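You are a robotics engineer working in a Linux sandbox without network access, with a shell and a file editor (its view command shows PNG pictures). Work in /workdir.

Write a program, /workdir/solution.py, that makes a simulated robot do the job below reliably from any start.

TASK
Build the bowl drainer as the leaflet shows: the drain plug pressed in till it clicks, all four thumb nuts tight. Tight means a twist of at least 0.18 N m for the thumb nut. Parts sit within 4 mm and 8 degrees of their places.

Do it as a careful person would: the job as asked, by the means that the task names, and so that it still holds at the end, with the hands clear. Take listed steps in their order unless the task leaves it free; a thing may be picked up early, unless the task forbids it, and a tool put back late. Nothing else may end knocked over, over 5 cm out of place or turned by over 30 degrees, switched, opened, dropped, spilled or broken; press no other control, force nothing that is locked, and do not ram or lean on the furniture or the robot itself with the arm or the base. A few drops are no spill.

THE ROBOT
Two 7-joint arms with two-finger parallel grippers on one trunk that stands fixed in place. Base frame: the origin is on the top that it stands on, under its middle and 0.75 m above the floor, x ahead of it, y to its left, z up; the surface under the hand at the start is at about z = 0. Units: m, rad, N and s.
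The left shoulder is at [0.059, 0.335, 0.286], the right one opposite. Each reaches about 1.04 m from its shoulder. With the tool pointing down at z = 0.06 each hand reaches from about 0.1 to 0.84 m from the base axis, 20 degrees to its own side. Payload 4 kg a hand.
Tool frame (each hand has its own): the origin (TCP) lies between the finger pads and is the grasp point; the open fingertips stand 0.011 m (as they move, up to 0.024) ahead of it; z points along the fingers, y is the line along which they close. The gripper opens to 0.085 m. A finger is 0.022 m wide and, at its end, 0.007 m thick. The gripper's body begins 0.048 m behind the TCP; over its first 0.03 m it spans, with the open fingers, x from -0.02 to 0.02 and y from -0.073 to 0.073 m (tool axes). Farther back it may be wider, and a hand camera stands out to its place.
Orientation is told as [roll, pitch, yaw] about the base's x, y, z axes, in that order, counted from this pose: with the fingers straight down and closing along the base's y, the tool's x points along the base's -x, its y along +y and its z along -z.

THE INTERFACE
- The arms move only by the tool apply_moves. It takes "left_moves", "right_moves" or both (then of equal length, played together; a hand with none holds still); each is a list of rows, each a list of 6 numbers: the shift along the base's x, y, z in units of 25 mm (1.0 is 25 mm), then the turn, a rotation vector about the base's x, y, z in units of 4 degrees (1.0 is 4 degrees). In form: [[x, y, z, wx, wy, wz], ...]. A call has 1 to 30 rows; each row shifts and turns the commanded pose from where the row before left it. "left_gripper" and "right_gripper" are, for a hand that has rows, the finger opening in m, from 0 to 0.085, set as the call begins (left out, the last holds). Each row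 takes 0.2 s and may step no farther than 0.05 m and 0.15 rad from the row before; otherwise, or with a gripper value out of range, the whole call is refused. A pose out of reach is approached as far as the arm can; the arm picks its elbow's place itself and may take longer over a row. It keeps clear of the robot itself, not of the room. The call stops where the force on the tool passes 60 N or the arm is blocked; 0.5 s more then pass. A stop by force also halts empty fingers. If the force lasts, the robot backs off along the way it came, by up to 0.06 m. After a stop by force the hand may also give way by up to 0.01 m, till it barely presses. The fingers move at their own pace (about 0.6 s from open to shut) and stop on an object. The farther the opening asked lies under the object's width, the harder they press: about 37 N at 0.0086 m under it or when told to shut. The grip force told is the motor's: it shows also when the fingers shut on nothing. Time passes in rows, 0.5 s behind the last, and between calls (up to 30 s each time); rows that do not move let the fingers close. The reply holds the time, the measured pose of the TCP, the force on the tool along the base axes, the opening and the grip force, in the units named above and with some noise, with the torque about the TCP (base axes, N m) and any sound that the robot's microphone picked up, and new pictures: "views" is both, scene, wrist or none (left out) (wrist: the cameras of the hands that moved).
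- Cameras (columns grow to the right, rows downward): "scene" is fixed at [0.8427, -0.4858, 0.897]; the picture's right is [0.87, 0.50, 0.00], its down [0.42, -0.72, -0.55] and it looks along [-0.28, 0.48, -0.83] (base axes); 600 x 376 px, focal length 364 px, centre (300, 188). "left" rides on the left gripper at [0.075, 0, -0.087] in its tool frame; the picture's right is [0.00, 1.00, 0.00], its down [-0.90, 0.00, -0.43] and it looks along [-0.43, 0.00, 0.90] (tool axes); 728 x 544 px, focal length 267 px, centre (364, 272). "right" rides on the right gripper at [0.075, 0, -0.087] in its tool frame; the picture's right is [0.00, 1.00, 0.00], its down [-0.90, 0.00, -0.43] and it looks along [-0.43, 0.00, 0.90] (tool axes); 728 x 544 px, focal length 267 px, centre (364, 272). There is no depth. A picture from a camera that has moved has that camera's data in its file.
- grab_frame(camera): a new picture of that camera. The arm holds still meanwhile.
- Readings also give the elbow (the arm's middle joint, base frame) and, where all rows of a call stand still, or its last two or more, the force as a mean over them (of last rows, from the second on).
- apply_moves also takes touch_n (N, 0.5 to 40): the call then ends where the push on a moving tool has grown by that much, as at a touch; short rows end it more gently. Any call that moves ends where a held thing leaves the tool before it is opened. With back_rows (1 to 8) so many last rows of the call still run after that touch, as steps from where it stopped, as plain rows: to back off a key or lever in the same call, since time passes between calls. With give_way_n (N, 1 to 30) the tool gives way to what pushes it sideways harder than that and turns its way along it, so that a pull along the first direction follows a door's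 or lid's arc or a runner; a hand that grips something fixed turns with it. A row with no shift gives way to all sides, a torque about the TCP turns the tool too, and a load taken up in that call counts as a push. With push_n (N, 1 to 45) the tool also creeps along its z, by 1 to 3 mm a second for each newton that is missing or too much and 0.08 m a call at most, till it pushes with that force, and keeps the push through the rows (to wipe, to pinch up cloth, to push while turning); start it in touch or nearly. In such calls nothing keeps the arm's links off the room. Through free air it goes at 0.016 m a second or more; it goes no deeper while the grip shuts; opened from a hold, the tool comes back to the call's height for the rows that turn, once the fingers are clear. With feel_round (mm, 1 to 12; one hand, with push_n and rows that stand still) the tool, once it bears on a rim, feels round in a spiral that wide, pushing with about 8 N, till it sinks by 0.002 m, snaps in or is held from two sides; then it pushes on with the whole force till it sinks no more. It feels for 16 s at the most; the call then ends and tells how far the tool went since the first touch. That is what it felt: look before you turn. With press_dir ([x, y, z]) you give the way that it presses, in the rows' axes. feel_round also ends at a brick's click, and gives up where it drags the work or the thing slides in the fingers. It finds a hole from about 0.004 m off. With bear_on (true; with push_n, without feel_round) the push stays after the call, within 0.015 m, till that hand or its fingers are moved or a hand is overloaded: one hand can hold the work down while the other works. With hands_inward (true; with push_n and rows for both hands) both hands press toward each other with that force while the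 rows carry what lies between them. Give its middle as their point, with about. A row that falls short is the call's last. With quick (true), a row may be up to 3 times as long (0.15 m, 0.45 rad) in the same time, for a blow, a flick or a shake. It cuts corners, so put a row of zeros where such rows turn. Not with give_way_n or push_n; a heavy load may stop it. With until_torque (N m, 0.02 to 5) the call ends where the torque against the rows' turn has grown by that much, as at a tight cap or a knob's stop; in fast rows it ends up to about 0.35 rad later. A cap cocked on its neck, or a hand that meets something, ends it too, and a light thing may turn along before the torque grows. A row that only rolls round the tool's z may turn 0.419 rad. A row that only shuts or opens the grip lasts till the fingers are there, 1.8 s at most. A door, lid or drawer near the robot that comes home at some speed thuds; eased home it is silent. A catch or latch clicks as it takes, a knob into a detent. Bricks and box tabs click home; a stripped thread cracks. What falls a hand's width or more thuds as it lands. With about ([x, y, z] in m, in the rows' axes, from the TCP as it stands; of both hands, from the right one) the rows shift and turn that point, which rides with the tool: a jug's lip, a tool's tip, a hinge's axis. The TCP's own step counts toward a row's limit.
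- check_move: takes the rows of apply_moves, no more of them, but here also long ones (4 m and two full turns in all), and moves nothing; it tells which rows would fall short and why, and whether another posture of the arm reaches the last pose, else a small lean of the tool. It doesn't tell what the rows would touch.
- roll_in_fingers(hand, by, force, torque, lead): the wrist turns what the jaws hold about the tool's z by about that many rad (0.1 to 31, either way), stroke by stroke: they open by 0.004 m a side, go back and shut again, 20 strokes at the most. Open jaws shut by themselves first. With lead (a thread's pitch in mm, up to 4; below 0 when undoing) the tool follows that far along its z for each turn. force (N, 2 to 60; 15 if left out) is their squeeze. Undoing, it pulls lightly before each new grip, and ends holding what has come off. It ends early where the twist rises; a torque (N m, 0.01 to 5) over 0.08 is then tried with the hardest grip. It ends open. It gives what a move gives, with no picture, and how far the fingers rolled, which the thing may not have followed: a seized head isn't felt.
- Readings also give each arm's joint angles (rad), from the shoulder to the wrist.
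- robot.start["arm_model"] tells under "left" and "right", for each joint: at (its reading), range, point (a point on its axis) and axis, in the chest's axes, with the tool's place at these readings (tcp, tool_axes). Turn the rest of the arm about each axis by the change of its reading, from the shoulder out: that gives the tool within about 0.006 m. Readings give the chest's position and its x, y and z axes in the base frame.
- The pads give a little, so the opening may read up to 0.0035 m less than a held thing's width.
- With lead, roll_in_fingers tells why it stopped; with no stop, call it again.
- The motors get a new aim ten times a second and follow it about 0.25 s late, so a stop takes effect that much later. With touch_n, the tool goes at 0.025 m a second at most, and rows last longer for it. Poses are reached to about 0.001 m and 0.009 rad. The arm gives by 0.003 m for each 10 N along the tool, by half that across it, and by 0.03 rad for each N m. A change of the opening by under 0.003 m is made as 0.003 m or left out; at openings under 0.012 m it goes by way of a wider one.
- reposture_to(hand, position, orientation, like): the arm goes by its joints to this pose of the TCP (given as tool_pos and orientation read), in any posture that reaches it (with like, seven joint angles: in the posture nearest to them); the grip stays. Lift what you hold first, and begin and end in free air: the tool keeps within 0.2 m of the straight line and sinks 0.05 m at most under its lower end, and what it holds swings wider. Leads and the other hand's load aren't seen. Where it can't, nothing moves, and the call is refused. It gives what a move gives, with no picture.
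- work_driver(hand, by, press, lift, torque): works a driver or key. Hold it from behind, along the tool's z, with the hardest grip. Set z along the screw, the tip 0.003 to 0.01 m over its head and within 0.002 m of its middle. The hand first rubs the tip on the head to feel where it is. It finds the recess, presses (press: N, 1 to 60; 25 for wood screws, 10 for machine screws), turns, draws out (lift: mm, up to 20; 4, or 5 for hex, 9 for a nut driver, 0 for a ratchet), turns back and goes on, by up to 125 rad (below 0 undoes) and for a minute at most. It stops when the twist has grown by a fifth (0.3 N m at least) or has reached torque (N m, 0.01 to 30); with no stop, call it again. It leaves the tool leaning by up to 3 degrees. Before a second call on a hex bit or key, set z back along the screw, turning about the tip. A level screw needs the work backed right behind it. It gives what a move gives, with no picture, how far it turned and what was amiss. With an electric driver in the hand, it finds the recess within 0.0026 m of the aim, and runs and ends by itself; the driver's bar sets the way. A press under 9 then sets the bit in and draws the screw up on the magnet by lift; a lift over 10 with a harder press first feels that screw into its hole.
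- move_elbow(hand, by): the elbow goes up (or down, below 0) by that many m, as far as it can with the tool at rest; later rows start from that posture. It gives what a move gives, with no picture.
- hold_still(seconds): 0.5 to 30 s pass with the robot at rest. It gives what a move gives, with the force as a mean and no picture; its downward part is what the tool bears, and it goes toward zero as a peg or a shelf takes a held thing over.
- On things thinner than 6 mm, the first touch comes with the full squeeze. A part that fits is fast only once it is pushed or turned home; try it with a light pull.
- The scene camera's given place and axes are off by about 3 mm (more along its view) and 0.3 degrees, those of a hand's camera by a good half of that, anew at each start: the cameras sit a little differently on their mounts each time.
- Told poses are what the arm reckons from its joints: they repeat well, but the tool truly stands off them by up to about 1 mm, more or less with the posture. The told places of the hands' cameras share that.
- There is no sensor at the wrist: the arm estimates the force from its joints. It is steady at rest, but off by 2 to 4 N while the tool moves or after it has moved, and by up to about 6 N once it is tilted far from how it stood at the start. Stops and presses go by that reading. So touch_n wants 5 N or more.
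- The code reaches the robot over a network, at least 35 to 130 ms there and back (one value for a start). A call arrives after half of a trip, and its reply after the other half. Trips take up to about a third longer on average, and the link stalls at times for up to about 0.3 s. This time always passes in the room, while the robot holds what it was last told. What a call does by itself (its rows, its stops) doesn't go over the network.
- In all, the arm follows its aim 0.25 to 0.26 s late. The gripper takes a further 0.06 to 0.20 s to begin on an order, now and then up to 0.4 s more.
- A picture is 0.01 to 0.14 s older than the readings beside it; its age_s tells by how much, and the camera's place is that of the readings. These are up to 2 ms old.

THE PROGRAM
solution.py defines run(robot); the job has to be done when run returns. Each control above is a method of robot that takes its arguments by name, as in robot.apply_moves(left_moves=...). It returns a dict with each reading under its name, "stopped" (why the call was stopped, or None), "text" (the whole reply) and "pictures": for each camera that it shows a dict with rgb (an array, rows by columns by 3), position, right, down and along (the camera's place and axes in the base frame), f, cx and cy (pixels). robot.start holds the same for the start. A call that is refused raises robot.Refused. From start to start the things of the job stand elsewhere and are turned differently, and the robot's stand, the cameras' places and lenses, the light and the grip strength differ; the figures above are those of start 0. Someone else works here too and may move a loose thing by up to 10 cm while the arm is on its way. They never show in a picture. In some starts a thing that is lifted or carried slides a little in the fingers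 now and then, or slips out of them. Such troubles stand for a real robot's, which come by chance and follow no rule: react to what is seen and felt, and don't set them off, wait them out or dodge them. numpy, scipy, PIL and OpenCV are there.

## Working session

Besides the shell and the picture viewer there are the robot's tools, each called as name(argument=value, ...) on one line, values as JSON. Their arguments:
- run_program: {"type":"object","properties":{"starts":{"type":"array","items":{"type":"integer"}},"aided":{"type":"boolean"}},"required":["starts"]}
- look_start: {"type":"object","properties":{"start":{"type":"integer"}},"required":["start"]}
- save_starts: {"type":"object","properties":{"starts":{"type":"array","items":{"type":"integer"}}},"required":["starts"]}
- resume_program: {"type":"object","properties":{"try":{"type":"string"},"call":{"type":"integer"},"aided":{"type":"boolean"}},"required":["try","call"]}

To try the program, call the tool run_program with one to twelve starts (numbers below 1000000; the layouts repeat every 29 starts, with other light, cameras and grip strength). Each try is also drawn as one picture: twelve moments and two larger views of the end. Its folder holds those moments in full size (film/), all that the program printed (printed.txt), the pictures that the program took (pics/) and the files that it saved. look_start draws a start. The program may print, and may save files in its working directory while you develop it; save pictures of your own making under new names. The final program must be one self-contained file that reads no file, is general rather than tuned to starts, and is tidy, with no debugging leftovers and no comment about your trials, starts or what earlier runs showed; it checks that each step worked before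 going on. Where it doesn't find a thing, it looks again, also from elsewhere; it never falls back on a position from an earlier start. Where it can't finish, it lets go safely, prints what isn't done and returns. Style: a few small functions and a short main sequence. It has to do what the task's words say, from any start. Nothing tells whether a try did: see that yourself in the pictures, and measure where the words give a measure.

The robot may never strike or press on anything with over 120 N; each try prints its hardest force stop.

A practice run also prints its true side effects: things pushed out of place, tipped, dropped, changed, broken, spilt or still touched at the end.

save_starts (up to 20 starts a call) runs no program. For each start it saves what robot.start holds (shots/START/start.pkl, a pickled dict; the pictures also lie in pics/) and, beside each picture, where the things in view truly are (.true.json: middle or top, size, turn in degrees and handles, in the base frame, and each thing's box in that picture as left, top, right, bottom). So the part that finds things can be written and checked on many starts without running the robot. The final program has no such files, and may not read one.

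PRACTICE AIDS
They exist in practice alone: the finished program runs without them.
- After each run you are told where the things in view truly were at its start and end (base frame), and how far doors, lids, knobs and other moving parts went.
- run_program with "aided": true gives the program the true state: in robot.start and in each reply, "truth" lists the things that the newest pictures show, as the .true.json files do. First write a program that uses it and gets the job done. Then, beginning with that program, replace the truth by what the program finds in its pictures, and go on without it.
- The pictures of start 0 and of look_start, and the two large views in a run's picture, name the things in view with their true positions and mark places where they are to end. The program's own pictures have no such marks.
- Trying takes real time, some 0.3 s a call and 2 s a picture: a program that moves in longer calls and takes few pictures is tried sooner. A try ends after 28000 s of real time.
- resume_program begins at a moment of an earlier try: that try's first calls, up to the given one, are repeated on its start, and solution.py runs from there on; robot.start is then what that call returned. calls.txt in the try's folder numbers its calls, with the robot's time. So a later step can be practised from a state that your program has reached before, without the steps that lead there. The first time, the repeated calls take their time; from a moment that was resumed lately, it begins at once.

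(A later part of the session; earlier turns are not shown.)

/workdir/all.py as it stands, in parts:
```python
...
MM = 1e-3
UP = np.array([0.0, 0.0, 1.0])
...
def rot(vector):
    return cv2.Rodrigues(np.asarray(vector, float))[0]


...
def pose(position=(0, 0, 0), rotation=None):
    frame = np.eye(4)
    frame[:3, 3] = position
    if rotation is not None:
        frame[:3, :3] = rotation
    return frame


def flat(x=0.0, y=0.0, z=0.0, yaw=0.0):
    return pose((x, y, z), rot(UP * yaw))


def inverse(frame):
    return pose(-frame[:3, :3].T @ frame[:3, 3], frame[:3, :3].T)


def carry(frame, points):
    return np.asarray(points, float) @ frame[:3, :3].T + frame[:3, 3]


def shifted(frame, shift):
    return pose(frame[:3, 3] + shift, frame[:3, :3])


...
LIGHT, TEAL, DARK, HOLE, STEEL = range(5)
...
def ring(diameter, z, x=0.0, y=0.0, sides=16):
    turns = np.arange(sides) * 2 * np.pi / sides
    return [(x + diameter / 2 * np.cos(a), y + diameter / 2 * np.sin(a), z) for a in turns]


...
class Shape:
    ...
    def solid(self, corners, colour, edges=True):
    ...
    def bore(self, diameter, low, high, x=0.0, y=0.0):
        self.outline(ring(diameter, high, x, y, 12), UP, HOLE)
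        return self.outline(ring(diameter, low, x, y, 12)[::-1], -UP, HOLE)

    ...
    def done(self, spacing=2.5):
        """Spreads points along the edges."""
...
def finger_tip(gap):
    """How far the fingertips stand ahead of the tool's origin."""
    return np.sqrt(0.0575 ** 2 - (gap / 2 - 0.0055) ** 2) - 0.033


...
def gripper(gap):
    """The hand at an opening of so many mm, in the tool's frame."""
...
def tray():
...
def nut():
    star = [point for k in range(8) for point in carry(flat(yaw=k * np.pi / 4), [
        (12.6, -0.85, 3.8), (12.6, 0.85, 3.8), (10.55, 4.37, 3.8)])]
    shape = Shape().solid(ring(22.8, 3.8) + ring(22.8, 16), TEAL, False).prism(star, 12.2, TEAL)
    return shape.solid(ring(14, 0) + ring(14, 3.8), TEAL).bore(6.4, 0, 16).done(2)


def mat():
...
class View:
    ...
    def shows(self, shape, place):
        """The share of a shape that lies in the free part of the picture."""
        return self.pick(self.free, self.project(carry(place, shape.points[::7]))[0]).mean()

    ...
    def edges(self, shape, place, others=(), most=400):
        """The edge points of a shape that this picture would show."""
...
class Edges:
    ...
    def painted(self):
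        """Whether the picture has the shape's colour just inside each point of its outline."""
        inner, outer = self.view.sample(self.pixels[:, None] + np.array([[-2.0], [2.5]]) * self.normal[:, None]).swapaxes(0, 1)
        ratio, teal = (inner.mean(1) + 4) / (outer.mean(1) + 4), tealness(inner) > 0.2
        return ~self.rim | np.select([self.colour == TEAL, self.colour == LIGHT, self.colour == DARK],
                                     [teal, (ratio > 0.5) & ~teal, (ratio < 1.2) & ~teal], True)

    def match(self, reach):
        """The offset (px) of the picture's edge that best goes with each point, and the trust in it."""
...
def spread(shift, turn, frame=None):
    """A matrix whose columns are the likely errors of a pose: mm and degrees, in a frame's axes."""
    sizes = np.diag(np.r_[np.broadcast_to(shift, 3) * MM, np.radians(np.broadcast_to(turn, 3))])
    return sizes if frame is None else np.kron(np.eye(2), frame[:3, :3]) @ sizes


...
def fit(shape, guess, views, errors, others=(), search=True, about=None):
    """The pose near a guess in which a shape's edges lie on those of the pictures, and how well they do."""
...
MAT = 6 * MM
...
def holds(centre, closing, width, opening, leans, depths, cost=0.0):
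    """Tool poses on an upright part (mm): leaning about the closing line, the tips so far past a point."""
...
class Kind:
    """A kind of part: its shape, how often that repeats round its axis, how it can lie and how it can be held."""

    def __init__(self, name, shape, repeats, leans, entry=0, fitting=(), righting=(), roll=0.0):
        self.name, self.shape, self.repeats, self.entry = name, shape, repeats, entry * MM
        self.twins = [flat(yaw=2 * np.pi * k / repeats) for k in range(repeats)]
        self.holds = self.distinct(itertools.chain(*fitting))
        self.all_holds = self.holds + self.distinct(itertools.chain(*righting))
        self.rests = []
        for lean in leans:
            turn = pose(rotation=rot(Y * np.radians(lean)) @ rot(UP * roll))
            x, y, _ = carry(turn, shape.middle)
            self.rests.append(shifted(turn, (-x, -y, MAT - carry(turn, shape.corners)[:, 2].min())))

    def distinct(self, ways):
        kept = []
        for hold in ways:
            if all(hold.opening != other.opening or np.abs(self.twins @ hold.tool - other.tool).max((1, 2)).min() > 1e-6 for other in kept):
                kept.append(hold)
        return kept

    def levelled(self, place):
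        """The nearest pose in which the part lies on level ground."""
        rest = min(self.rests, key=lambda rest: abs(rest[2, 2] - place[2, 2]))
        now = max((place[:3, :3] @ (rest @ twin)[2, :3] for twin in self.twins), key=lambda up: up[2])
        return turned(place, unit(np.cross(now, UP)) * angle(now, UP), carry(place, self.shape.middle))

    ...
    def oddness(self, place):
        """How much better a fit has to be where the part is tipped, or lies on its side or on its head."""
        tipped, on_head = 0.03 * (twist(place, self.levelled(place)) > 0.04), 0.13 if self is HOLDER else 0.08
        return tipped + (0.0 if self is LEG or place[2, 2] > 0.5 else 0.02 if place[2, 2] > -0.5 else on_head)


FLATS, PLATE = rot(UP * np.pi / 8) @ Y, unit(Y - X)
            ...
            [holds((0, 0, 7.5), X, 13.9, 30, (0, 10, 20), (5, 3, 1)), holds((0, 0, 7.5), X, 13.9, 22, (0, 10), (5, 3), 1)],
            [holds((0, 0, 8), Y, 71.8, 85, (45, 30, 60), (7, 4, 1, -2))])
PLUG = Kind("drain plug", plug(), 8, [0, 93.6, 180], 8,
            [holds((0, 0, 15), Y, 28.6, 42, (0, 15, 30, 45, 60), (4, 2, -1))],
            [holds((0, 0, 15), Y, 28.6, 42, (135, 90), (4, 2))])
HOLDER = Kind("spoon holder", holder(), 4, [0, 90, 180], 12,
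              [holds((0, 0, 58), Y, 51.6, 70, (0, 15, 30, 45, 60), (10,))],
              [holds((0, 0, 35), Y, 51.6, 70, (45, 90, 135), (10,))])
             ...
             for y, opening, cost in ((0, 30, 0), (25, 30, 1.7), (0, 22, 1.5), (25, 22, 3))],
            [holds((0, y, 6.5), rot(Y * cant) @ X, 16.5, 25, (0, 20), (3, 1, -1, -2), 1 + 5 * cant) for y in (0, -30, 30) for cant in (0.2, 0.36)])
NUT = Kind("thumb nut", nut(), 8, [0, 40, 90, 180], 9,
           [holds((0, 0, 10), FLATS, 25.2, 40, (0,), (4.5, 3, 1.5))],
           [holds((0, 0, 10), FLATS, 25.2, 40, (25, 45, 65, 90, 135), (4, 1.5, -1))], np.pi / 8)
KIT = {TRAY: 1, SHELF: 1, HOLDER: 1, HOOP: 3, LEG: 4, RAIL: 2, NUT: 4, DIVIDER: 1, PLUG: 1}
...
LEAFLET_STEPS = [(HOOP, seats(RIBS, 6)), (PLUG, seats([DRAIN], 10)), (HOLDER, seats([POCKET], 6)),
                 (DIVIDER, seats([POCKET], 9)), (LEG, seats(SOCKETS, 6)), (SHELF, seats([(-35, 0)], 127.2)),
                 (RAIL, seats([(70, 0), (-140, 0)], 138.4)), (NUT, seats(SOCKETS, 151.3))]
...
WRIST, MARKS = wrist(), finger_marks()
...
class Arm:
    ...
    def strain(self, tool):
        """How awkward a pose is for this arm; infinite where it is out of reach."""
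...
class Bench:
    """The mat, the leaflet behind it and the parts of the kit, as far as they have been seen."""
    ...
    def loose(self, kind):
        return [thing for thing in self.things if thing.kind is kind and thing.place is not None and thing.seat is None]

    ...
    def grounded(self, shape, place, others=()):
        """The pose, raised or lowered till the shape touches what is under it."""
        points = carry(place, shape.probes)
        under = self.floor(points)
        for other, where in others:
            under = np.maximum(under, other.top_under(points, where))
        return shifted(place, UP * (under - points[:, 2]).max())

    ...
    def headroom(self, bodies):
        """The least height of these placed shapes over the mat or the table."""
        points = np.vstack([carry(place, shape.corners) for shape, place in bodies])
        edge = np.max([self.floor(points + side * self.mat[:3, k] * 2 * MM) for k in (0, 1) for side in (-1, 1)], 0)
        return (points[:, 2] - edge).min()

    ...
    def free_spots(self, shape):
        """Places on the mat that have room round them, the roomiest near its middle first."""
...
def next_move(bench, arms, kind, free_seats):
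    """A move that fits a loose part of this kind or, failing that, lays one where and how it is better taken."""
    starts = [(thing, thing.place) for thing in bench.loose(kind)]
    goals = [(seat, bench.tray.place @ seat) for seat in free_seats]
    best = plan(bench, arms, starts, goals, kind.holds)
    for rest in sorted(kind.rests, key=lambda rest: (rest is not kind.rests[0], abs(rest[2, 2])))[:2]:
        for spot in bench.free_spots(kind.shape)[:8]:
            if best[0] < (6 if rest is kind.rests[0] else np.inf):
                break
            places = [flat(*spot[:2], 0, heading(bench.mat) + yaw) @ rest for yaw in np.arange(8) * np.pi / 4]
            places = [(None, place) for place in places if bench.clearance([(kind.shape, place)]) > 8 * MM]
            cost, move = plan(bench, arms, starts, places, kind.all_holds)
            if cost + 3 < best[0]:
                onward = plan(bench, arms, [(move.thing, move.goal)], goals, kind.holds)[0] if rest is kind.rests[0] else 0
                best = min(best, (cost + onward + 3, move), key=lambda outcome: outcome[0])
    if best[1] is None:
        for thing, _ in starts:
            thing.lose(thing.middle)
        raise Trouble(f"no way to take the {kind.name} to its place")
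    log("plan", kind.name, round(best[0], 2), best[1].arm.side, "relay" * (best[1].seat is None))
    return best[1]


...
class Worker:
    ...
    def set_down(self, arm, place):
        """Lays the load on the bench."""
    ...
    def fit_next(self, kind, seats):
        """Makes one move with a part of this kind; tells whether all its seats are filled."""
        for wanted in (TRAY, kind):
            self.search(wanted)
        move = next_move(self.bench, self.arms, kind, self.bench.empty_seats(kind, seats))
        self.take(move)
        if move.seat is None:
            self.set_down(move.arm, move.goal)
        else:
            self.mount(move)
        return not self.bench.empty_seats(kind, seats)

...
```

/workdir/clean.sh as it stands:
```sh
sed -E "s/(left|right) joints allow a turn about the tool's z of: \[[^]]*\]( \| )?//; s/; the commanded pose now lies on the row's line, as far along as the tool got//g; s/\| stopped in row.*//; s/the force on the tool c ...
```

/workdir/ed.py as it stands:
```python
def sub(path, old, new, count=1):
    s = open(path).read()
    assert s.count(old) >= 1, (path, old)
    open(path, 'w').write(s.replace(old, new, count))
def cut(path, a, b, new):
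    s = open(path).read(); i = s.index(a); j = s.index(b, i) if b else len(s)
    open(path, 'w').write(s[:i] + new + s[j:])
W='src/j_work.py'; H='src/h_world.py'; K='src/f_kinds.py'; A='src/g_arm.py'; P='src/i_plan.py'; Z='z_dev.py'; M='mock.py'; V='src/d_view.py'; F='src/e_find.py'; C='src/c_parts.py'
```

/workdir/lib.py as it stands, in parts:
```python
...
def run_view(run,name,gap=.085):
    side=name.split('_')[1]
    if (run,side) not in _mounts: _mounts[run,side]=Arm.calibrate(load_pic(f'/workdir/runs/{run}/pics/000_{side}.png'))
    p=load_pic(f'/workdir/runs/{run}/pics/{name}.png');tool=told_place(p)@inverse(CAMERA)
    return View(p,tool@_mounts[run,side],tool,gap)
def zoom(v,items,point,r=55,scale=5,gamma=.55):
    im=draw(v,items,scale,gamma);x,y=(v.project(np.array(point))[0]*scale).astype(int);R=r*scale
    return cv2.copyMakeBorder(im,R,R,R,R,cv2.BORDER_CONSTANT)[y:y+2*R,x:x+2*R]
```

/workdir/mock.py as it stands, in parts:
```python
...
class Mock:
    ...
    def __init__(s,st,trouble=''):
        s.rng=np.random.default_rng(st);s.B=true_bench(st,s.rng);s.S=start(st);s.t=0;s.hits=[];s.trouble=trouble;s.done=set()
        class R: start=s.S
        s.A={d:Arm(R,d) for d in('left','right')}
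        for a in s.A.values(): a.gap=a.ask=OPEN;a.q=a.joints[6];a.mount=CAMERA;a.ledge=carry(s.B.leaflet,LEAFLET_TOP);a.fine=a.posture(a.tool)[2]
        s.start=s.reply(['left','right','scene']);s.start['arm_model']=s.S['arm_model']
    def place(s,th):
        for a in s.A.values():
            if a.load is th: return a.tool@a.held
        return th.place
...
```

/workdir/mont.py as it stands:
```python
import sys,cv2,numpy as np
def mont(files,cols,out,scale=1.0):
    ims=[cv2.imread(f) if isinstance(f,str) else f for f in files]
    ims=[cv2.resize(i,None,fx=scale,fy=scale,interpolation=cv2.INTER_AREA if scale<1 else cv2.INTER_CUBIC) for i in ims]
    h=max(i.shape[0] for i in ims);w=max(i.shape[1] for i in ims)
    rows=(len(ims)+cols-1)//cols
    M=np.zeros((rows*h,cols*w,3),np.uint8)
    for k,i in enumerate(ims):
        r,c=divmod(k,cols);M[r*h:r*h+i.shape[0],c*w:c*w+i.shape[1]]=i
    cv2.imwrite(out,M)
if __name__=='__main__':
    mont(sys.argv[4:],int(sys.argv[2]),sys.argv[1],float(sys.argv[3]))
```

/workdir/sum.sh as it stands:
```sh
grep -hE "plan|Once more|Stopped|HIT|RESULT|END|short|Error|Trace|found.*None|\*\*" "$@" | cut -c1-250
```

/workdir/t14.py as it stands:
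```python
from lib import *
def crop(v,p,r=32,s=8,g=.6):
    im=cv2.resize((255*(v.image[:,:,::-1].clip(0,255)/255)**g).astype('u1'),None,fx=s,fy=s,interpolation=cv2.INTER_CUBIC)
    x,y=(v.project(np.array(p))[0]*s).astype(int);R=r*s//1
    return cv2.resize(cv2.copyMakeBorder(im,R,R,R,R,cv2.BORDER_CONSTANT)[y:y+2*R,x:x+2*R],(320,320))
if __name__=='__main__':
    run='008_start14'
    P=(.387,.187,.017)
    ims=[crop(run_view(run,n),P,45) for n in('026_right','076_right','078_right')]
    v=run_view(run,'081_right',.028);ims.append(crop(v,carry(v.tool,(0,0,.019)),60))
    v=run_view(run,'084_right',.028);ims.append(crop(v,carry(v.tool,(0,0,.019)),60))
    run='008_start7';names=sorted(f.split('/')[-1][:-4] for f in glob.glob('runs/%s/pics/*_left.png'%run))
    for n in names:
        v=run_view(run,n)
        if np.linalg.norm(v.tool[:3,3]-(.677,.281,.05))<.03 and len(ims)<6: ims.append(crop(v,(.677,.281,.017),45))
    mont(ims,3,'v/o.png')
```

```bash
cd /workdir; sh clean.sh runs/008_start14/printed.txt | awk '/slipped out/{f=1} f' | grep -vE "^#" | cut -c1-330 | head -70; ls runs/008_start14/pics | grep -v json | tr '\n' ' '
```

```text
Once more, as the thumb nut slipped out of the fingers.
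===== thumb nut real 1678 call 209
   find thumb nut [(0.8, [331, 285, 8], 0)]
   plan thumb nut 0.02 right 
   relocate thumb nut q0.74 d[-0.1 -0.1 -0.6] r[ 0.  -0.1 -0.7] err [ 0.7 -0.4 -0. ] tilt 0/0
   load q0.74 d[0.1 0.  0.1] r[-0.1  0.2  0.1] err [ 0.3  0.1 -0.2] tilt 0/1
   tray drip tray q0.72 d[-0.7  0.6  0.1] r[ 0.1  0.  -0.1] err [ 1.1 -0.2  0.6] tilt 0/0
   lowered d[0.5 0.6 4.8] r[-0.1  0.4 -0.1] F [-3.1 -0.2  2.2] M [  90. -380. -110.] gap 25.7 j7 -0.07
   pressed d[0.5 0.3 4.8] r[-0.   0.3 -0.1] F [-3.2 -0.2  5.9] M [ 140. -280. -100.] gap 25.7 j7 -0.07
   stroke d[ 0.3  0.4 -1.2] r[ 0.3 -0.6 -0. ] F [-2.8  1.6  4.3] M [-250.   10. -290.] gap 25.7 j7 -2.50
   stroke d[-0.3 -0.9 -2.6] r[ 0.2  0.  -0. ] F [ 0.   1.2 -0.2] M [-140.  140. -130.] gap 25.7 j7 -0.94
   stroke d[-0.3  0.9 -0.9] r[-0.2  0.1 -0. ] F [-0.4  3.6  0.9] M [-310.   90. -130.] gap 25.2 j7 -1.12
   stroke d[-0.5 -0.4 -1.9] r[0.3 0.3 0. ] F [-0.4  0.4  0.8] M [ -90.  230. -220.] gap 25.7 j7 0.79
   stroke d[ 0.1  0.1 -7.8] r[-0.7  0.6 -0. ] F [-1.   1.   0.4] M [ -50.   40. -330.] gap 37.9 j7 -1.09
   tray drip tray q0.70 d[-0.1  0.3  0.5] r[0.  0.  0.1] err [ 1.  -0.9  1.1] tilt 0/0
   inspect thumb nut q0.58 d[ 0.5 -0.5 -0.8] r[-2.1 -0.1  2.1] err [ 0.6 -0.3  0.4] tilt 2/0
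===== thumb nut real 2281 call 233
   plan thumb nut 0.75 right 
   relocate thumb nut q0.54 d[-1.6  1.8 -0.1] r[-0.  0.  1.] err [ 0.2  2.5 -0.1] tilt 0/180
   find thumb nut [(0.6, [329, 286, 11], 40), (0.57, [330, 285, 8], 180), (0.57, [330, 285, 8], 180), (0.57, [330, 285, 8], 180), (0.64, [386, 207, 14], 0), (0.42, [384, 209, 18], 90), (0.65, [386, 207, 14], 0)]
Once more, as the thumb nut lies otherwise than it seemed.
===== thumb nut real 2309 call 236
   plan thumb nut 0.01 right 
   relocate thumb nut q0.75 d[-0.7 -0.  -0.1] r[-0.  -0.1  0.8] err [ 56.3 -77.1   6. ] tilt 0/180
   load q0.77 d[ 0.4 -0.1  0.1] r[0.2 0.1 0. ] err [91. 90. 28.] tilt 0/0
   tray drip tray q0.69 d[ 0.6  0.6 -0.6] r[ 0.   0.  -0.1] err [ 1.6 -0.3  0.4] tilt 0/0
   lowered d[0.4 0.3 5.1] r[0.  0.1 0.2] F [-0.5  0.3  1.7] M [ -30.  110. -330.] gap 24.7 j7 -0.05
   pressed d[0.6 0.3 5. ] r[0.  0.1 0.2] F [-1.4 -0.2  6.1] M [ -70.  200. -340.] gap 24.7 j7 -0.05
   stroke d[ 0.3  0.  -1.1] r[0.4 0.3 0. ] F [-2.2  0.9  6. ] M [-400.  300. -170.] gap 24.7 j7 -2.46
   stroke d[-0.7  0.5 -3.4] r[-0.3 -0.3  0. ] F [-0.5  0.6  0.7] M [-230.  -10. -300.] gap 24.7 j7 -1.59
   stroke d[-0.4  0.5 -1.3] r[0.4 0.1 0. ] F [-0.5  0.6 -0.1] M [ 40. -50. -70.] gap 25.7 j7 1.00
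   stroke d[-0.   0.3 -9.2] r[-0.6  0.6  0. ] F [-1.8  0.7  0.2] M [  50. -240.  -90.] gap 37.9 j7 -0.82
   tray drip tray q0.69 d[-0.3  0.1  0.1] r[-0.1 -0.  -0.2] err [ 1.3 -0.2  0.5] tilt 0/0
   inspect thumb nut q0.64 d[-0.1  0.4 -0.5] r[ 0.9 -0.2  1.7] err [91.5 90.   0.3] tilt 1/0
===== thumb nut real 2917 call 256
   plan thumb nut 1.27 right 
   relocate thumb nut q0.01 d[ 5.1  5.5 -0.9] r[ 0.1 -0.1 -9.4] err [63.8 -5.1  6. ] tilt 0/180
   find thumb nut [(0.63, [333, 286, 8], 0)]
Once more, as the thumb nut lies otherwise than it seemed.
===== thumb nut real 2931 call 258
   plan thumb nut 0.85 right 
   relocate thumb nut q0.54 d[-3.9  1.4 -0. ] r[-0.  -0.2  0. ] err [ 0.3  3.1 -0.1] tilt 0/180
   find thumb nut [(0.59, [330, 286, 11], 40), (0.54, [330, 285, 8], 180), (0.54, [329, 287, 8], 0), (0.54, [330, 285, 8], 180)]
Once more, as the thumb nut lies otherwise than it seemed.
===== thumb nut real 2946 call 260
   plan thumb nut 4.01 left relay
   relocate thumb nut q0.69 d[-1.   0.7 -0. ] r[-1.4 -0.2 -2.7] err [ 207.1  200.1 -154.2] tilt 35/0
   load q0.54 d[-2.  -0.  -0.4] r[ 0.1 -0.5 -0.1] err [ 207.2  102.6 -131.9] tilt 1/0
===== thumb nut real 3070 call 277
   plan thumb nut 0.45 right 
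   relocate thumb nut q0.71 d[0.4 0.7 0.2] r[ 0.5 -0.3 -0.6] err [ 206.8  105.6 -151. ] tilt 0/0
   load q0.77 d[-0.2 -0.   0. ] r[0.1 0.2 0.1] err [ 146.3 -150.3   27.4] tilt 0/0
   tray drip tray q0.66 d[ 0.7 -0.7 -0.3] r[-0.  0.  0.] err [ 2.  -0.9  0.2] tilt 0/0
   lowered d[ 0.9 -0.   5.1] r[-0.1  0.2  0.3] F [-2.5  0.7  0.5] M [-160. -140.  -90.] gap 24.7 j7 0.51
   pressed d[0.6 0.3 5. ] r[-0.2 -0.1  0.4] F [-2.4  0.2  6.2] M [-170. -100. -110.] gap 24.7 j7 0.51
   stroke d[ 0.1 -0.2 -1. ] r[ 0.5 -0.2  0. ] F [-2.4  0.7  7.3] M [ 110.   40. -160.] gap 24.7 j7 -2.40
   stroke d[-1.2  0.3 -3.1] r[0.2 0.2 0. ] F [-2.   1.4  1.5] M [-210. -120. -120.] gap 24.7 j7 1.28
DEV: out of time
END real 3482 in calls 3302 calls 299 pics 80
000_left.png 000_right.png 000_scene.png 011_right.png 013_right.png 016_right.png 019_right.png 021_right.png 024_right.png 026_right.png 029_right.png 033_right.png 039_right.png 044_right.png 046_right.png 048_right.png 055_right.png 060_right.png 061_right.png 064_right.png 070_right.png 074_right.png 076_right.png 078_right.png 081_right.png 084_right.png 090_right.png 095_right.png 096_right.png 098_right.png 104_right.png 105_right.png 111_right.png 112_right.png 115_right.png 121_right.png 126_right.png 127_right.png 130_right.png 136_right.png 142_right.png 143_right.png 145_right.png 153_right.png 158_right.png 159_right.png 161_right.png 169_right.png 173_right.png 175_right.png 177_right.png 184_right.png 188_right.png 189_right.png 191_right.png 197_right.png 201_right.png 202_right.png 205_right.png 210_right.png 214_right.png 215_right.png 218_right.png 223_right.png 228_right.png 234_right.png 238_right.png 239_right.png 241_right.png 248_right.png 250_right.png 255_right.png 274_right.png 277_right.png 279_right.png 284_right.png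 300_right.png 302_right.png 304_right.png 312_left.png 319_left.png 328_right.png 336_right.png 
```

```bash
cd /workdir; cat > t15.py <<'EOF'
from lib import *
from t14 import crop
run='008_start14'
B=Bench()
def fits(v,P,floor):
    out=[]
    for name,ways in(('up',[(0,0),(0,np.pi/8)]),('down',[(3,0),(3,np.pi/8)]),('tilt',[(1,y) for y in np.arange(8)*np.pi/4])):
        best=max((fit(NUT.shape,shifted(flat(P[0],P[1],0,yaw)@NUT.rests[k],UP*(floor-MAT)),[v],spread((4,4,.4),(.3,.3,12))) for k,yaw in ways),key=quality_of)
        out.append((name,*best))
    return out
def parts(v,T):
    e=v.edges(NUT.shape,T,(),2000);off,tr=e.match(1.0);pa=e.painted();loc=carry(inverse(T),e.points);r=np.hypot(loc[:,0],loc[:,1])/MM
    cls={'hole':e.colour==HOLE,'collar':(r<8)&(e.colour!=HOLE),'rim':(r>8)&e.rim,'inner':(r>8)&~e.rim}
    return ' '.join('%s %.2f(%.1f)'%(k,(tr*pa*e.weight)[m].sum()/max(e.weight[m].sum(),1e-6),e.weight[m].sum()) for k,m in cls.items())+' sum %.1f'%(tr*pa*e.weight).sum()
if __name__=='__main__':
    ims=[]
    for n,P,fl in[('234',(.3295,.2845),0),('238',(.3295,.2845),0),('239',(.3295,.2845),0),('248',(.3295,.2845),0),('277',(.3295,.2845),0),('302',(.3295,.2845),0),('304',(.3295,.2845),0),('250',None,MAT),('279',(.386,.207),MAT)]:
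        v=run_view(run,n+'_right')
        if P is None: P=v.tool[:2,3]
        if v.shows(NUT.shape,flat(*P,0))<.5: continue
        print(n,'dist %.0f'%(np.linalg.norm(v.frame[:3,3]-(*P,.01))/MM))
        F=fits(v,P,fl)
        for name,T,q in F: print('   ',name,'%.2f'%q,(carry(T,NUT.shape.middle)/MM).round(1),parts(v,T))
        ims+=[cv2.resize(zoom(v,[(NUT.shape,T)] if k else [],(*P,.01),40,6,.6),(240,240)) for k,(name,T,q) in enumerate([F[0]]+F)]
    mont(ims,8,'v/o.png')
EOF
python3 t15.py
```

```text
248 dist 193
    up 0.80 [331.2 284.5   8. ] hole 0.83(9.9) collar 0.00(0.0) rim 0.79(40.9) inner 0.00(0.0) sum 40.7
    down 0.76 [330.9 284.7   8. ] hole 0.92(9.9) collar 0.67(22.3) rim 0.76(40.8) inner 0.00(0.0) sum 55.0
    tilt 0.46 [331.7 283.9  10.6] hole 0.08(8.8) collar 0.00(0.0) rim 0.53(64.2) inner 0.37(7.2) sum 37.2
277 dist 151
    up 0.56 [329.8 286.3   7.9] hole 0.23(9.3) collar 0.00(0.0) rim 0.64(48.8) inner 0.32(7.1) sum 35.8
    down 0.65 [330.6 284.5   8. ] hole 0.90(9.3) collar 0.45(26.3) rim 0.77(48.7) inner 0.34(7.1) sum 59.8
    tilt 0.61 [330.1 285.8  10.6] hole 0.30(9.8) collar 0.00(0.0) rim 0.69(41.2) inner 0.20(1.0) sum 31.7
304 dist 147
    up 0.53 [329.7 286.7   8. ] hole 0.26(9.3) collar 0.00(0.0) rim 0.61(48.9) inner 0.36(7.0) sum 34.9
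    down 0.62 [330.7 284.4   8. ] hole 0.89(9.3) collar 0.37(26.3) rim 0.76(48.8) inner 0.22(7.0) sum 56.6
    tilt 0.58 [330.1 285.8  10.6] hole 0.21(9.9) collar 0.00(0.0) rim 0.67(41.2) inner 0.00(0.0) sum 29.8
250 dist 147
    up 0.74 [557.1  53.5  14. ] hole 0.96(9.2) collar 0.00(0.0) rim 0.68(49.6) inner 0.84(7.0) sum 48.5
    down 0.36 [555.8  51.6  14.2] hole 0.16(9.2) collar 0.03(26.2) rim 0.50(49.4) inner 0.80(7.0) sum 32.5
    tilt 0.41 [558.7  53.7  16.6] hole 0.06(8.7) collar 0.00(0.0) rim 0.52(50.9) inner 0.12(6.7) sum 27.9
279 dist 147
    up 0.75 [385.9 206.8  14. ] hole 0.99(9.2) collar 0.00(0.0) rim 0.69(49.5) inner 0.83(7.0) sum 49.1
    down 0.33 [384.8 205.   14.1] hole 0.14(9.2) collar 0.03(26.2) rim 0.45(49.3) inner 0.83(7.0) sum 30.4
    tilt 0.42 [384.9 205.4  16.6] hole 0.03(6.8) collar 0.55(7.7) rim 0.47(51.0) inner 0.22(6.2) sum 29.9
```

View /workdir/v/o.png

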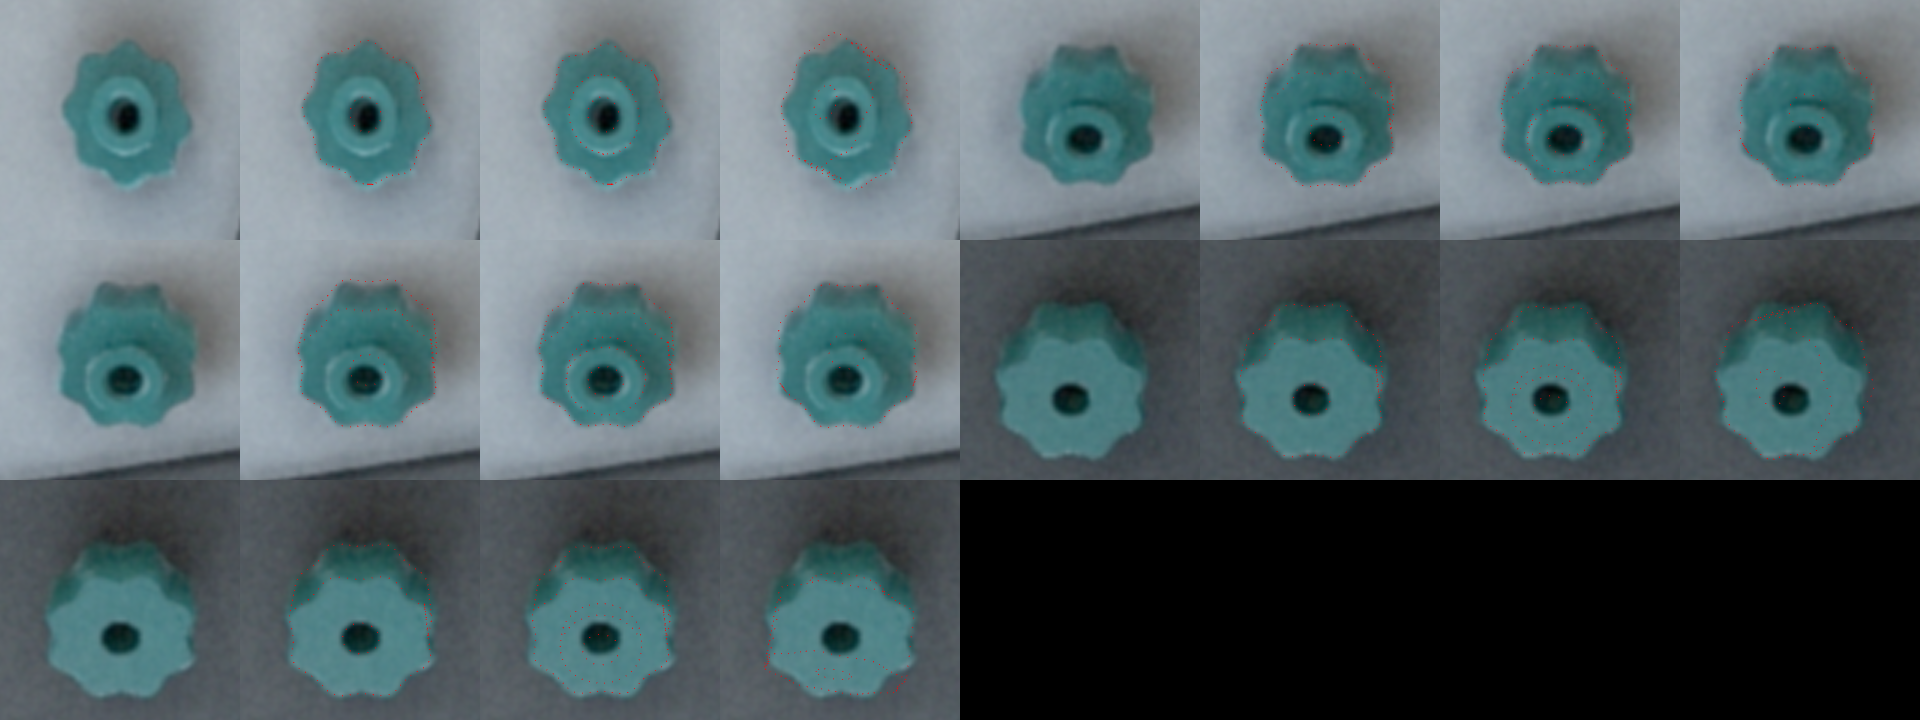

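```bash
cd /workdir; cat > e3.py <<'EOF'
from ed import *
sub(C, "    return shape.solid(ring(14, 0) + ring(14, 3.8), TEAL).bore(6.4, 0, 16).done(2)", """    shape.solid(ring(14, 0) + ring(14, 3.8), TEAL).bore(6.4, 0, 16).done(2)
    shape.worth[shape.colour == HOLE] *= 3  # where the hole shows tells best how the nut lies
    return shape""")
sub(K, "0.13 if self is HOLDER else 0.08", "{HOLDER: 0.13, NUT: 0.03}.get(self, 0.08)")
cut(K, "    def __init__(self, name, shape, repeats", "    def distinct(", '''    def __init__(self, name, shape, repeats, leans, entry=0, fitting=(), righting=(), halfway=90, roll=0.0):
        self.name, self.shape, self.repeats, self.entry = name, shape, repeats, entry * MM
        self.twins = [flat(yaw=2 * np.pi * k / repeats) for k in range(repeats)]
        self.holds = self.distinct(itertools.chain(*fitting))
        self.all_holds = self.holds + self.distinct(itertools.chain(*righting))
        *self.rests, self.halfway = (self.lying(lean, roll) for lean in (*leans, halfway))

    def lying(self, lean, roll):
        """The pose on the mat, over the origin, in which the part's axis leans by so many degrees."""
        turn = pose(rotation=rot(Y * np.radians(lean)) @ rot(UP * roll))
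        x, y, _ = carry(turn, self.shape.middle)
        return shifted(turn, (-x, -y, MAT - carry(turn, self.shape.corners)[:, 2].min()))

''')
sub(K, '''    """A kind of part: its shape, how often that repeats round its axis, how it can lie and how it can be held."""''',
'''    """A kind of part: its shape, how often that repeats round its axis, how it can lie and how it can be held.

    entry is how deep it goes into its seat, halfway how it is laid down where one move cannot set it upright.
    """''')
sub(K, "[holds((0, 0, 8), Y, 71.8, 85, (45, 30, 60), (7, 4, 1, -2))])", "[holds((0, 0, 8), Y, 71.8, 85, (45, 30, 60), (7, 4, 1, -2))], 94)")
sub(K, "[holds((0, 0, 15), Y, 28.6, 42, (135, 90), (4, 2))])", "[holds((0, 0, 15), Y, 28.6, 42, (90,), (4, 2)), holds((0, 0, 6.5), Y, 28.6, 42, (135,), (7.5, 5))], 93.6)")
sub(K, "for y in (0, -30, 30) for cant in (0.2, 0.36)])", """for y in (0, -30, 30) for cant in (0.2, 0.36)]
            + [holds((0, y, 6.45), rot(Y * 1.57) @ X, 12.9, 24, (0,), (-2.5,), abs(y) / 20) for y in (0, -30, 30)], 38)""")
cut(K, "           [holds((0, 0, 10), FLATS, 25.2, 40, (0,), (4.5, 3, 1.5))],", "KIT = ", '''           [holds(np.cross(line, UP) * aside + UP * 10, line, 25.2, opening, (0,), (4.5, 3, 1.5), cost)
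            for line, aside, opening, cost in ((FLATS, 0, 40, 0), (FLATS, 5, 33, 2), (Y, 5, 33, 2.5))],
           [holds((0, 0, 10), FLATS, 25.2, opening, (25, 45, 65, 90), (4, 1.5, -1), cost) for opening, cost in ((40, 0), (33, 1.5))]
           + [holds((0, 0, 4.5), FLATS, 25.2, 36, (135,), (4, 2.5))], 90, np.pi / 8)
''')
sub(P, "    for rest in sorted(kind.rests, key=lambda rest: (rest is not kind.rests[0], abs(rest[2, 2])))[:2]:", "    for rest in kind.rests[0], kind.halfway:")
sub(W, '''            self.set_down(move.arm, move.goal)
''', '''            self.set_down(move.arm, move.goal)
            move.thing.place = self.bench.grounded(kind.shape, kind.levelled(move.thing.place))
''')
EOF
python3 e3.py; cat > t16.py <<'EOF'
from mock import *
import time
lib.log=lambda *a:None
for st in map(int,sys.argv[1:]):
  m=Mock(st);B=m.B;arms=list(m.A.values())
  for kind,seats in LEAFLET_STEPS:
    t=B.loose(kind)[0]
    for o,seat in zip(B.loose(kind)[1:],seats[1:]): o.seat=seat;o.place=B.tray.place@seat
    for rest in kind.rests[1:] or kind.rests:
        res=[];t0=time.time()
        for k in range(6):
            t.place=None;spots=B.free_spots(kind.shape);spot=spots[(3*k)%min(len(spots),14)]
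            t.place=flat(*spot[:2],0,k*1.13)@rest;n='X'
            try:
                for i in range(5):
                    mv=next_move(B,arms,kind,seats[:1])
                    if mv.seat is not None: n=str(i);break
                    t.place=B.grounded(kind.shape,kind.levelled(mv.goal))
            except Trouble: n='T%d'%i
            res.append(n)
        print(st,kind.name,round(np.degrees(np.arccos(rest[2,2]))),res,'%.1fs'%((time.time()-t0)/6),flush=True)
    t.seat=seats[0];t.place=B.tray.place@seats[0]
EOF
sh sum.sh v/a3.txt v/a8.txt | grep -v "plan "; python3 t16.py 0
```

```text
#4 t13.3 [0.1+0.0s] apply {'right_moves': 30, 'right_gripper': 0.085}  row fell short 0.52 1.31 -3.55 
#5 t14.6 [0.0+0.0s] apply {'right_moves': 2, 'right_gripper': 0.085}  row fell short 0.51 1.28 -3.53 
   short d[-275.5   -2.3   57.7] r[  17.6  -14.7 -134. ] F [0 0 0] M [0 0 0] gap 85.0 j7 -3.05
   found drain plug None 
0 wire hoop 94 ['T0', 'T0', 'T0', 'X', '1', 'T0'] 1.6s
0 drain plug 94 ['X', '0', 'X', '1', '0', 'X'] 8.2s
0 drain plug 180 ['X', '1', '1', '1', '3', 'X'] 5.2s
0 spoon holder 90 ['1', '0', '1', '1', '0', '0'] 0.6s
0 spoon holder 180 ['1', '1', '1', '1', '1', '1'] 0.2s
0 cross divider 90 ['1', '1', '1', '1', '1', '1'] 0.8s
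0 rack leg 90 ['1', '0', '1', '0', '1', '1'] 0.7s
0 wire shelf 0 ['0', '0', '0', '0', '0', '0'] 0.3s
0 side rail 90 ['T0', 'T0', 'T0', 'T0', 'T0', 'T0'] 0.8s
0 thumb nut 40 ['1', '0', '0', '0', '1', '1'] 2.5s
0 thumb nut 90 ['3', '1', '1', '1', '1', '1'] 9.0s
0 thumb nut 180 ['2', '2', '2', '2', '2', '2'] 1.5s
```

```bash
cd /workdir; grep -l "fell short" v/*.txt | xargs ls -lt | head; sh sum.sh v/a3.txt v/a8.txt | grep -v "plan "; head -12 v/a3.txt | cut -c1-200;  head -12 v/a8.txt | cut -c1-200; cat > t17.py <<'EOF'
from mock import *
m=Mock(0);B=m.B;arms=list(m.A.values())
name,deg=sys.argv[1],float(sys.argv[2])
kind=[k for k in KIT if name in k.name][0];t=B.loose(kind)[0];t.place=None
spot=B.free_spots(kind.shape)[0]
for rest in [kind.lying(deg,np.pi/8*(kind is NUT))]:
    P=flat(*spot[:2],0,.3)@rest
    for h in kind.all_holds:
        for tw in kind.twins:
            tool=P@tw@h.tool
            if tool[2,2]<-.4:
                ahead = tool[:3, 2] * (finger_tip(h.width) - finger_tip(h.opening))
                hand = [(gripper(round(h.opening / MM)), shifted(tool, ahead)), (WRIST, tool)]
                hr=[B.headroom([b])/MM for b in hand]
                if min(hr)>-4: print('ahead',h.tool[:3,2].round(2).tolist(),'x',h.tool[:3,0].round(2).tolist(),'tip',(carry(h.tool,(0,0,finger_tip(h.width)))/MM).round(1),'cost %.1f'%h.cost,'lean %.0f cant %.0f'%(np.degrees(np.arccos(-tool[2,2])),np.degrees(np.arcsin(tool[2,1]))),'head %.1f %.1f'%tuple(hr),'strain',[round(a.strain(tool),1) for a in arms])
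EOF
python3 t17.py hoop 94; python3 t17.py hoop 0 | tail -30
```

```text
-rw-r--r-- 1 agent agent 34141 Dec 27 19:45 v/a8.txt
-rw-r--r-- 1 agent agent 40159 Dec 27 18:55 v/a25.txt
-rw-r--r-- 1 agent agent 40940 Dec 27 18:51 v/a21.txt
-rw-r--r-- 1 agent agent 42065 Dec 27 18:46 v/a17.txt
-rw-r--r-- 1 agent agent 40292 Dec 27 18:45 v/a16.txt
-rw-r--r-- 1 agent agent 37149 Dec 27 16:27 v/r25.txt
-rw-r--r-- 1 agent agent 37216 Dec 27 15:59 v/r8.txt
-rw-r--r-- 1 agent agent 13052 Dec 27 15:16 v/m15.txt
END real 126 in calls 36 calls 251 pics 73
RESULT 3 sim 935 real 126 unseated [] hits Counter()
#4 t13.3 [0.1+0.0s] apply {'right_moves': 30, 'right_gripper': 0.085}  row fell short 0.52 1.31 -3.55 
#5 t14.6 [0.0+0.0s] apply {'right_moves': 2, 'right_gripper': 0.085}  row fell short 0.51 1.28 -3.53 
   short d[-275.5   -2.3   57.7] r[  17.6  -14.7 -134. ] F [0 0 0] M [0 0 0] gap 85.0 j7 -3.05
   found drain plug None 
END real 141 in calls 34 calls 259 pics 75
RESULT 8 sim 942 real 141 unseated [] hits Counter({'row fell short 0.52 1.31 -3.55': 1, 'row fell short 0.51 1.28 -3.53': 1})
#1 t6.6 [1.7+0.1s] apply {'left_moves': 30}   
#2 t10.4 [0.0+0.0s] apply {'left_moves': 16}   
#3 t11.4 [0.0+0.0s] apply {'left_moves': 2}   
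#4 t18.5 [0.1+0.1s] apply {'right_moves': 30, 'right_gripper': 0.085}   
#5 t19.8 [0.0+0.0s] apply {'right_moves': 1, 'right_gripper': 0.085}   
#6 t21.6 [0.0+0.4s] apply {'right_moves': 6, 'views': 'wrist'}   
#7 t24.5 [0.0+0.0s] apply {'right_moves': 9, 'right_gripper': 0.085}   
#8 t25.7 [0.0+0.2s] apply {'right_moves': 3, 'views': 'wrist'}   
#9 t28.2 [0.0+0.0s] apply {'right_moves': 7, 'right_gripper': 0.085}   
#10 t29.4 [0.0+0.3s] apply {'right_moves': 3, 'views': 'wrist'}   
#11 t31.5 [0.0+0.0s] apply {'right_moves': 5, 'right_gripper': 0.085}   
#12 t32.7 [0.0+0.4s] apply {'right_moves': 3, 'views': 'wrist'}   
#1 t6.6 [1.6+0.1s] apply {'left_moves': 30}   
#2 t10.4 [0.0+0.0s] apply {'left_moves': 16}   
#3 t11.4 [0.0+0.0s] apply {'left_moves': 2}   
#4 t13.3 [0.1+0.0s] apply {'right_moves': 30, 'right_gripper': 0.085}  row fell short 0.52 1.31 -3.55 
#5 t14.6 [0.0+0.0s] apply {'right_moves': 2, 'right_gripper': 0.085}  row fell short 0.51 1.28 -3.53 
   short d[-275.5   -2.3   57.7] r[  17.6  -14.7 -134. ] F [0 0 0] M [0 0 0] gap 85.0 j7 -3.05
#6 t15.6 [0.0+0.0s] apply {'right_moves': 2}   
#7 t19.6 [0.0+0.0s] repos {'hand': 'right'}   
#8 t22.2 [0.0+0.4s] apply {'right_moves': 10, 'views': 'wrist'}   
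#9 t25.1 [0.0+0.0s] apply {'right_moves': 9, 'right_gripper': 0.085}   
#10 t26.3 [0.0+0.2s] apply {'right_moves': 3, 'views': 'wrist'}   
#11 t28.8 [0.0+0.0s] apply {'right_moves': 7, 'right_gripper': 0.085}   
ahead [0.87, 0.0, -0.5] x [-0.5, 0.0, -0.87] tip [3.5 0.  6. ] cost 1.5 lean 34 cant 0 head -2.1 73.9 strain [inf, inf]
ahead [0.87, 0.0, -0.5] x [0.5, -0.0, 0.87] tip [3.5 0.  6. ] cost 1.5 lean 34 cant 0 head -2.1 33.0 strain [inf, inf]
ahead [0.87, 0.0, -0.5] x [-0.5, 0.0, -0.87] tip [0.9 0.  7.5] cost 2.2 lean 34 cant 0 head 0.4 76.4 strain [inf, inf]
ahead [0.87, 0.0, -0.5] x [0.5, -0.0, 0.87] tip [0.9 0.  7.5] cost 2.2 lean 34 cant 0 head 0.4 35.5 strain [inf, inf]
ahead [0.87, 0.0, -0.5] x [-0.5, 0.0, -0.87] tip [-1.7  0.   9. ] cost 3.0 lean 34 cant 0 head 2.9 78.9 strain [inf, inf]
ahead [0.87, 0.0, -0.5] x [0.5, -0.0, 0.87] tip [-1.7  0.   9. ] cost 3.0 lean 34 cant 0 head 2.9 38.0 strain [inf, inf]
ahead [0.71, 0.0, -0.71] x [-0.71, 0.0, -0.71] tip [2.8 0.  5.2] cost 0.8 lean 49 cant 0 head -3.6 45.7 strain [inf, inf]
ahead [0.71, 0.0, -0.71] x [0.71, -0.0, 0.71] tip [2.8 0.  5.2] cost 2.5 lean 49 cant 0 head -3.6 -0.7 strain [inf, inf]
ahead [0.71, 0.0, -0.71] x [-0.71, 0.0, -0.71] tip [0.7 0.  7.3] cost 1.5 lean 49 cant 0 head -1.6 47.6 strain [inf, inf]
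ahead [0.71, 0.0, -0.71] x [0.71, -0.0, 0.71] tip [0.7 0.  7.3] cost 3.1 lean 49 cant 0 head -1.6 1.2 strain [inf, inf]
ahead [0.71, 0.0, -0.71] x [-0.71, 0.0, -0.71] tip [-1.4  0.   9.4] cost 2.2 lean 49 cant 0 head 0.4 49.6 strain [inf, inf]
ahead [0.71, 0.0, -0.71] x [0.71, -0.0, 0.71] tip [-1.4  0.   9.4] cost 3.7 lean 49 cant 0 head 0.4 3.2 strain [inf, inf]
ahead [0.5, 0.0, -0.87] x [-0.87, 0.0, -0.5] tip [0.5 0.  7.1] cost 2.2 lean 64 cant 0 head -3.0 16.5 strain [inf, inf]
ahead [0.5, 0.0, -0.87] x [-0.87, 0.0, -0.5] tip [-1.   0.   9.7] cost 3.0 lean 64 cant 0 head -1.7 17.9 strain [inf, inf]
ahead [0.87, 0.0, -0.5] x [0.5, -0.0, 0.87] tip [-1.7  0.   9. ] cost 3.0 lean 60 cant 0 head -0.5 21.1 strain [inf, np.float64(0.6)]
ahead [0.87, 0.0, -0.5] x [0.5, -0.0, 0.87] tip [-1.7  0.   9. ] cost 3.0 lean 60 cant 0 head -0.5 27.1 strain [inf, inf]
ahead [0.71, 0.0, -0.71] x [-0.71, 0.0, -0.71] tip [2.8 0.  5.2] cost 0.8 lean 45 cant 0 head -2.6 2.9 strain [np.float64(0.0), np.float64(1.2)]
ahead [0.71, 0.0, -0.71] x [-0.71, 0.0, -0.71] tip [2.8 0.  5.2] cost 0.8 lean 45 cant 0 head -2.6 8.9 strain [inf, inf]
ahead [0.71, 0.0, -0.71] x [0.71, -0.0, 0.71] tip [2.8 0.  5.2] cost 2.5 lean 45 cant 0 head -2.6 48.2 strain [np.float64(1.4), np.float64(1.2)]
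ahead [0.71, 0.0, -0.71] x [0.71, -0.0, 0.71] tip [2.8 0.  5.2] cost 2.5 lean 45 cant 0 head -2.6 54.2 strain [inf, inf]
ahead [0.71, 0.0, -0.71] x [-0.71, 0.0, -0.71] tip [0.7 0.  7.3] cost 1.5 lean 45 cant 0 head -0.5 5.0 strain [np.float64(0.0), np.float64(1.2)]
ahead [0.71, 0.0, -0.71] x [-0.71, 0.0, -0.71] tip [0.7 0.  7.3] cost 1.5 lean 45 cant 0 head -0.5 11.0 strain [inf, inf]
ahead [0.71, 0.0, -0.71] x [0.71, -0.0, 0.71] tip [0.7 0.  7.3] cost 3.1 lean 45 cant 0 head -0.5 50.3 strain [np.float64(1.3), np.float64(1.2)]
ahead [0.71, 0.0, -0.71] x [0.71, -0.0, 0.71] tip [0.7 0.  7.3] cost 3.1 lean 45 cant 0 head -0.5 56.3 strain [inf, inf]
ahead [0.71, 0.0, -0.71] x [-0.71, 0.0, -0.71] tip [-1.4  0.   9.4] cost 2.2 lean 45 cant 0 head 1.6 7.2 strain [np.float64(0.0), np.float64(1.2)]
ahead [0.71, 0.0, -0.71] x [-0.71, 0.0, -0.71] tip [-1.4  0.   9.4] cost 2.2 lean 45 cant 0 head 1.6 13.2 strain [inf, inf]
ahead [0.71, 0.0, -0.71] x [0.71, -0.0, 0.71] tip [-1.4  0.   9.4] cost 3.7 lean 45 cant 0 head 1.6 52.4 strain [np.float64(1.3), np.float64(1.2)]
ahead [0.71, 0.0, -0.71] x [0.71, -0.0, 0.71] tip [-1.4  0.   9.4] cost 3.7 lean 45 cant 0 head 1.6 58.4 strain [inf, inf]
ahead [0.5, 0.0, -0.87] x [-0.87, 0.0, -0.5] tip [3.5 0.  1.9] cost 0.8 lean 30 cant 0 head -3.6 33.9 strain [np.float64(2.2), np.float64(0.1)]
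ahead [0.5, 0.0, -0.87] x [-0.87, 0.0, -0.5] tip [3.5 0.  1.9] cost 0.8 lean 30 cant 0 head -3.6 39.9 strain [inf, inf]
ahead [0.5, 0.0, -0.87] x [0.87, -0.0, 0.5] tip [3.5 0.  1.9] cost 2.4 lean 30 cant 0 head -3.6 72.9 strain [np.float64(2.2), np.float64(0.0)]
ahead [0.5, 0.0, -0.87] x [0.87, -0.0, 0.5] tip [3.5 0.  1.9] cost 2.4 lean 30 cant 0 head -3.6 78.9 strain [inf, inf]
ahead [0.5, 0.0, -0.87] x [-0.87, 0.0, -0.5] tip [2.  0.  4.5] cost 1.5 lean 30 cant 0 head -1.0 36.5 strain [np.float64(2.2), np.float64(0.1)]
ahead [0.5, 0.0, -0.87] x [-0.87, 0.0, -0.5] tip [2.  0.  4.5] cost 1.5 lean 30 cant 0 head -1.0 42.5 strain [inf, inf]
ahead [0.5, 0.0, -0.87] x [0.87, -0.0, 0.5] tip [2.  0.  4.5] cost 3.3 lean 30 cant 0 head -1.0 75.5 strain [np.float64(2.2), np.float64(0.0)]
ahead [0.5, 0.0, -0.87] x [0.87, -0.0, 0.5] tip [2.  0.  4.5] cost 3.3 lean 30 cant 0 head -1.0 81.5 strain [inf, inf]
ahead [0.5, 0.0, -0.87] x [-0.87, 0.0, -0.5] tip [0.5 0.  7.1] cost 2.2 lean 30 cant 0 head 1.6 39.1 strain [np.float64(2.1), np.float64(0.1)]
ahead [0.5, 0.0, -0.87] x [-0.87, 0.0, -0.5] tip [0.5 0.  7.1] cost 2.2 lean 30 cant 0 head 1.6 45.1 strain [inf, inf]
ahead [0.5, 0.0, -0.87] x [0.87, -0.0, 0.5] tip [0.5 0.  7.1] cost 4.2 lean 30 cant 0 head 1.6 78.1 strain [np.float64(2.2), np.float64(0.0)]
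ahead [0.5, 0.0, -0.87] x [0.87, -0.0, 0.5] tip [0.5 0.  7.1] cost 4.2 lean 30 cant 0 head 1.6 84.1 strain [inf, inf]
ahead [0.5, 0.0, -0.87] x [-0.87, 0.0, -0.5] tip [-1.   0.   9.7] cost 3.0 lean 30 cant 0 head 4.2 41.7 strain [np.float64(2.1), np.float64(0.1)]
ahead [0.5, 0.0, -0.87] x [-0.87, 0.0, -0.5] tip [-1.   0.   9.7] cost 3.0 lean 30 cant 0 head 4.2 47.7 strain [inf, inf]
ahead [0.5, 0.0, -0.87] x [0.87, -0.0, 0.5] tip [-1.   0.   9.7] cost 5.1 lean 30 cant 0 head 4.2 80.7 strain [np.float64(2.2), np.float64(0.0)]
ahead [0.5, 0.0, -0.87] x [0.87, -0.0, 0.5] tip [-1.   0.   9.7] cost 5.1 lean 30 cant 0 head 4.2 86.7 strain [inf, inf]
```

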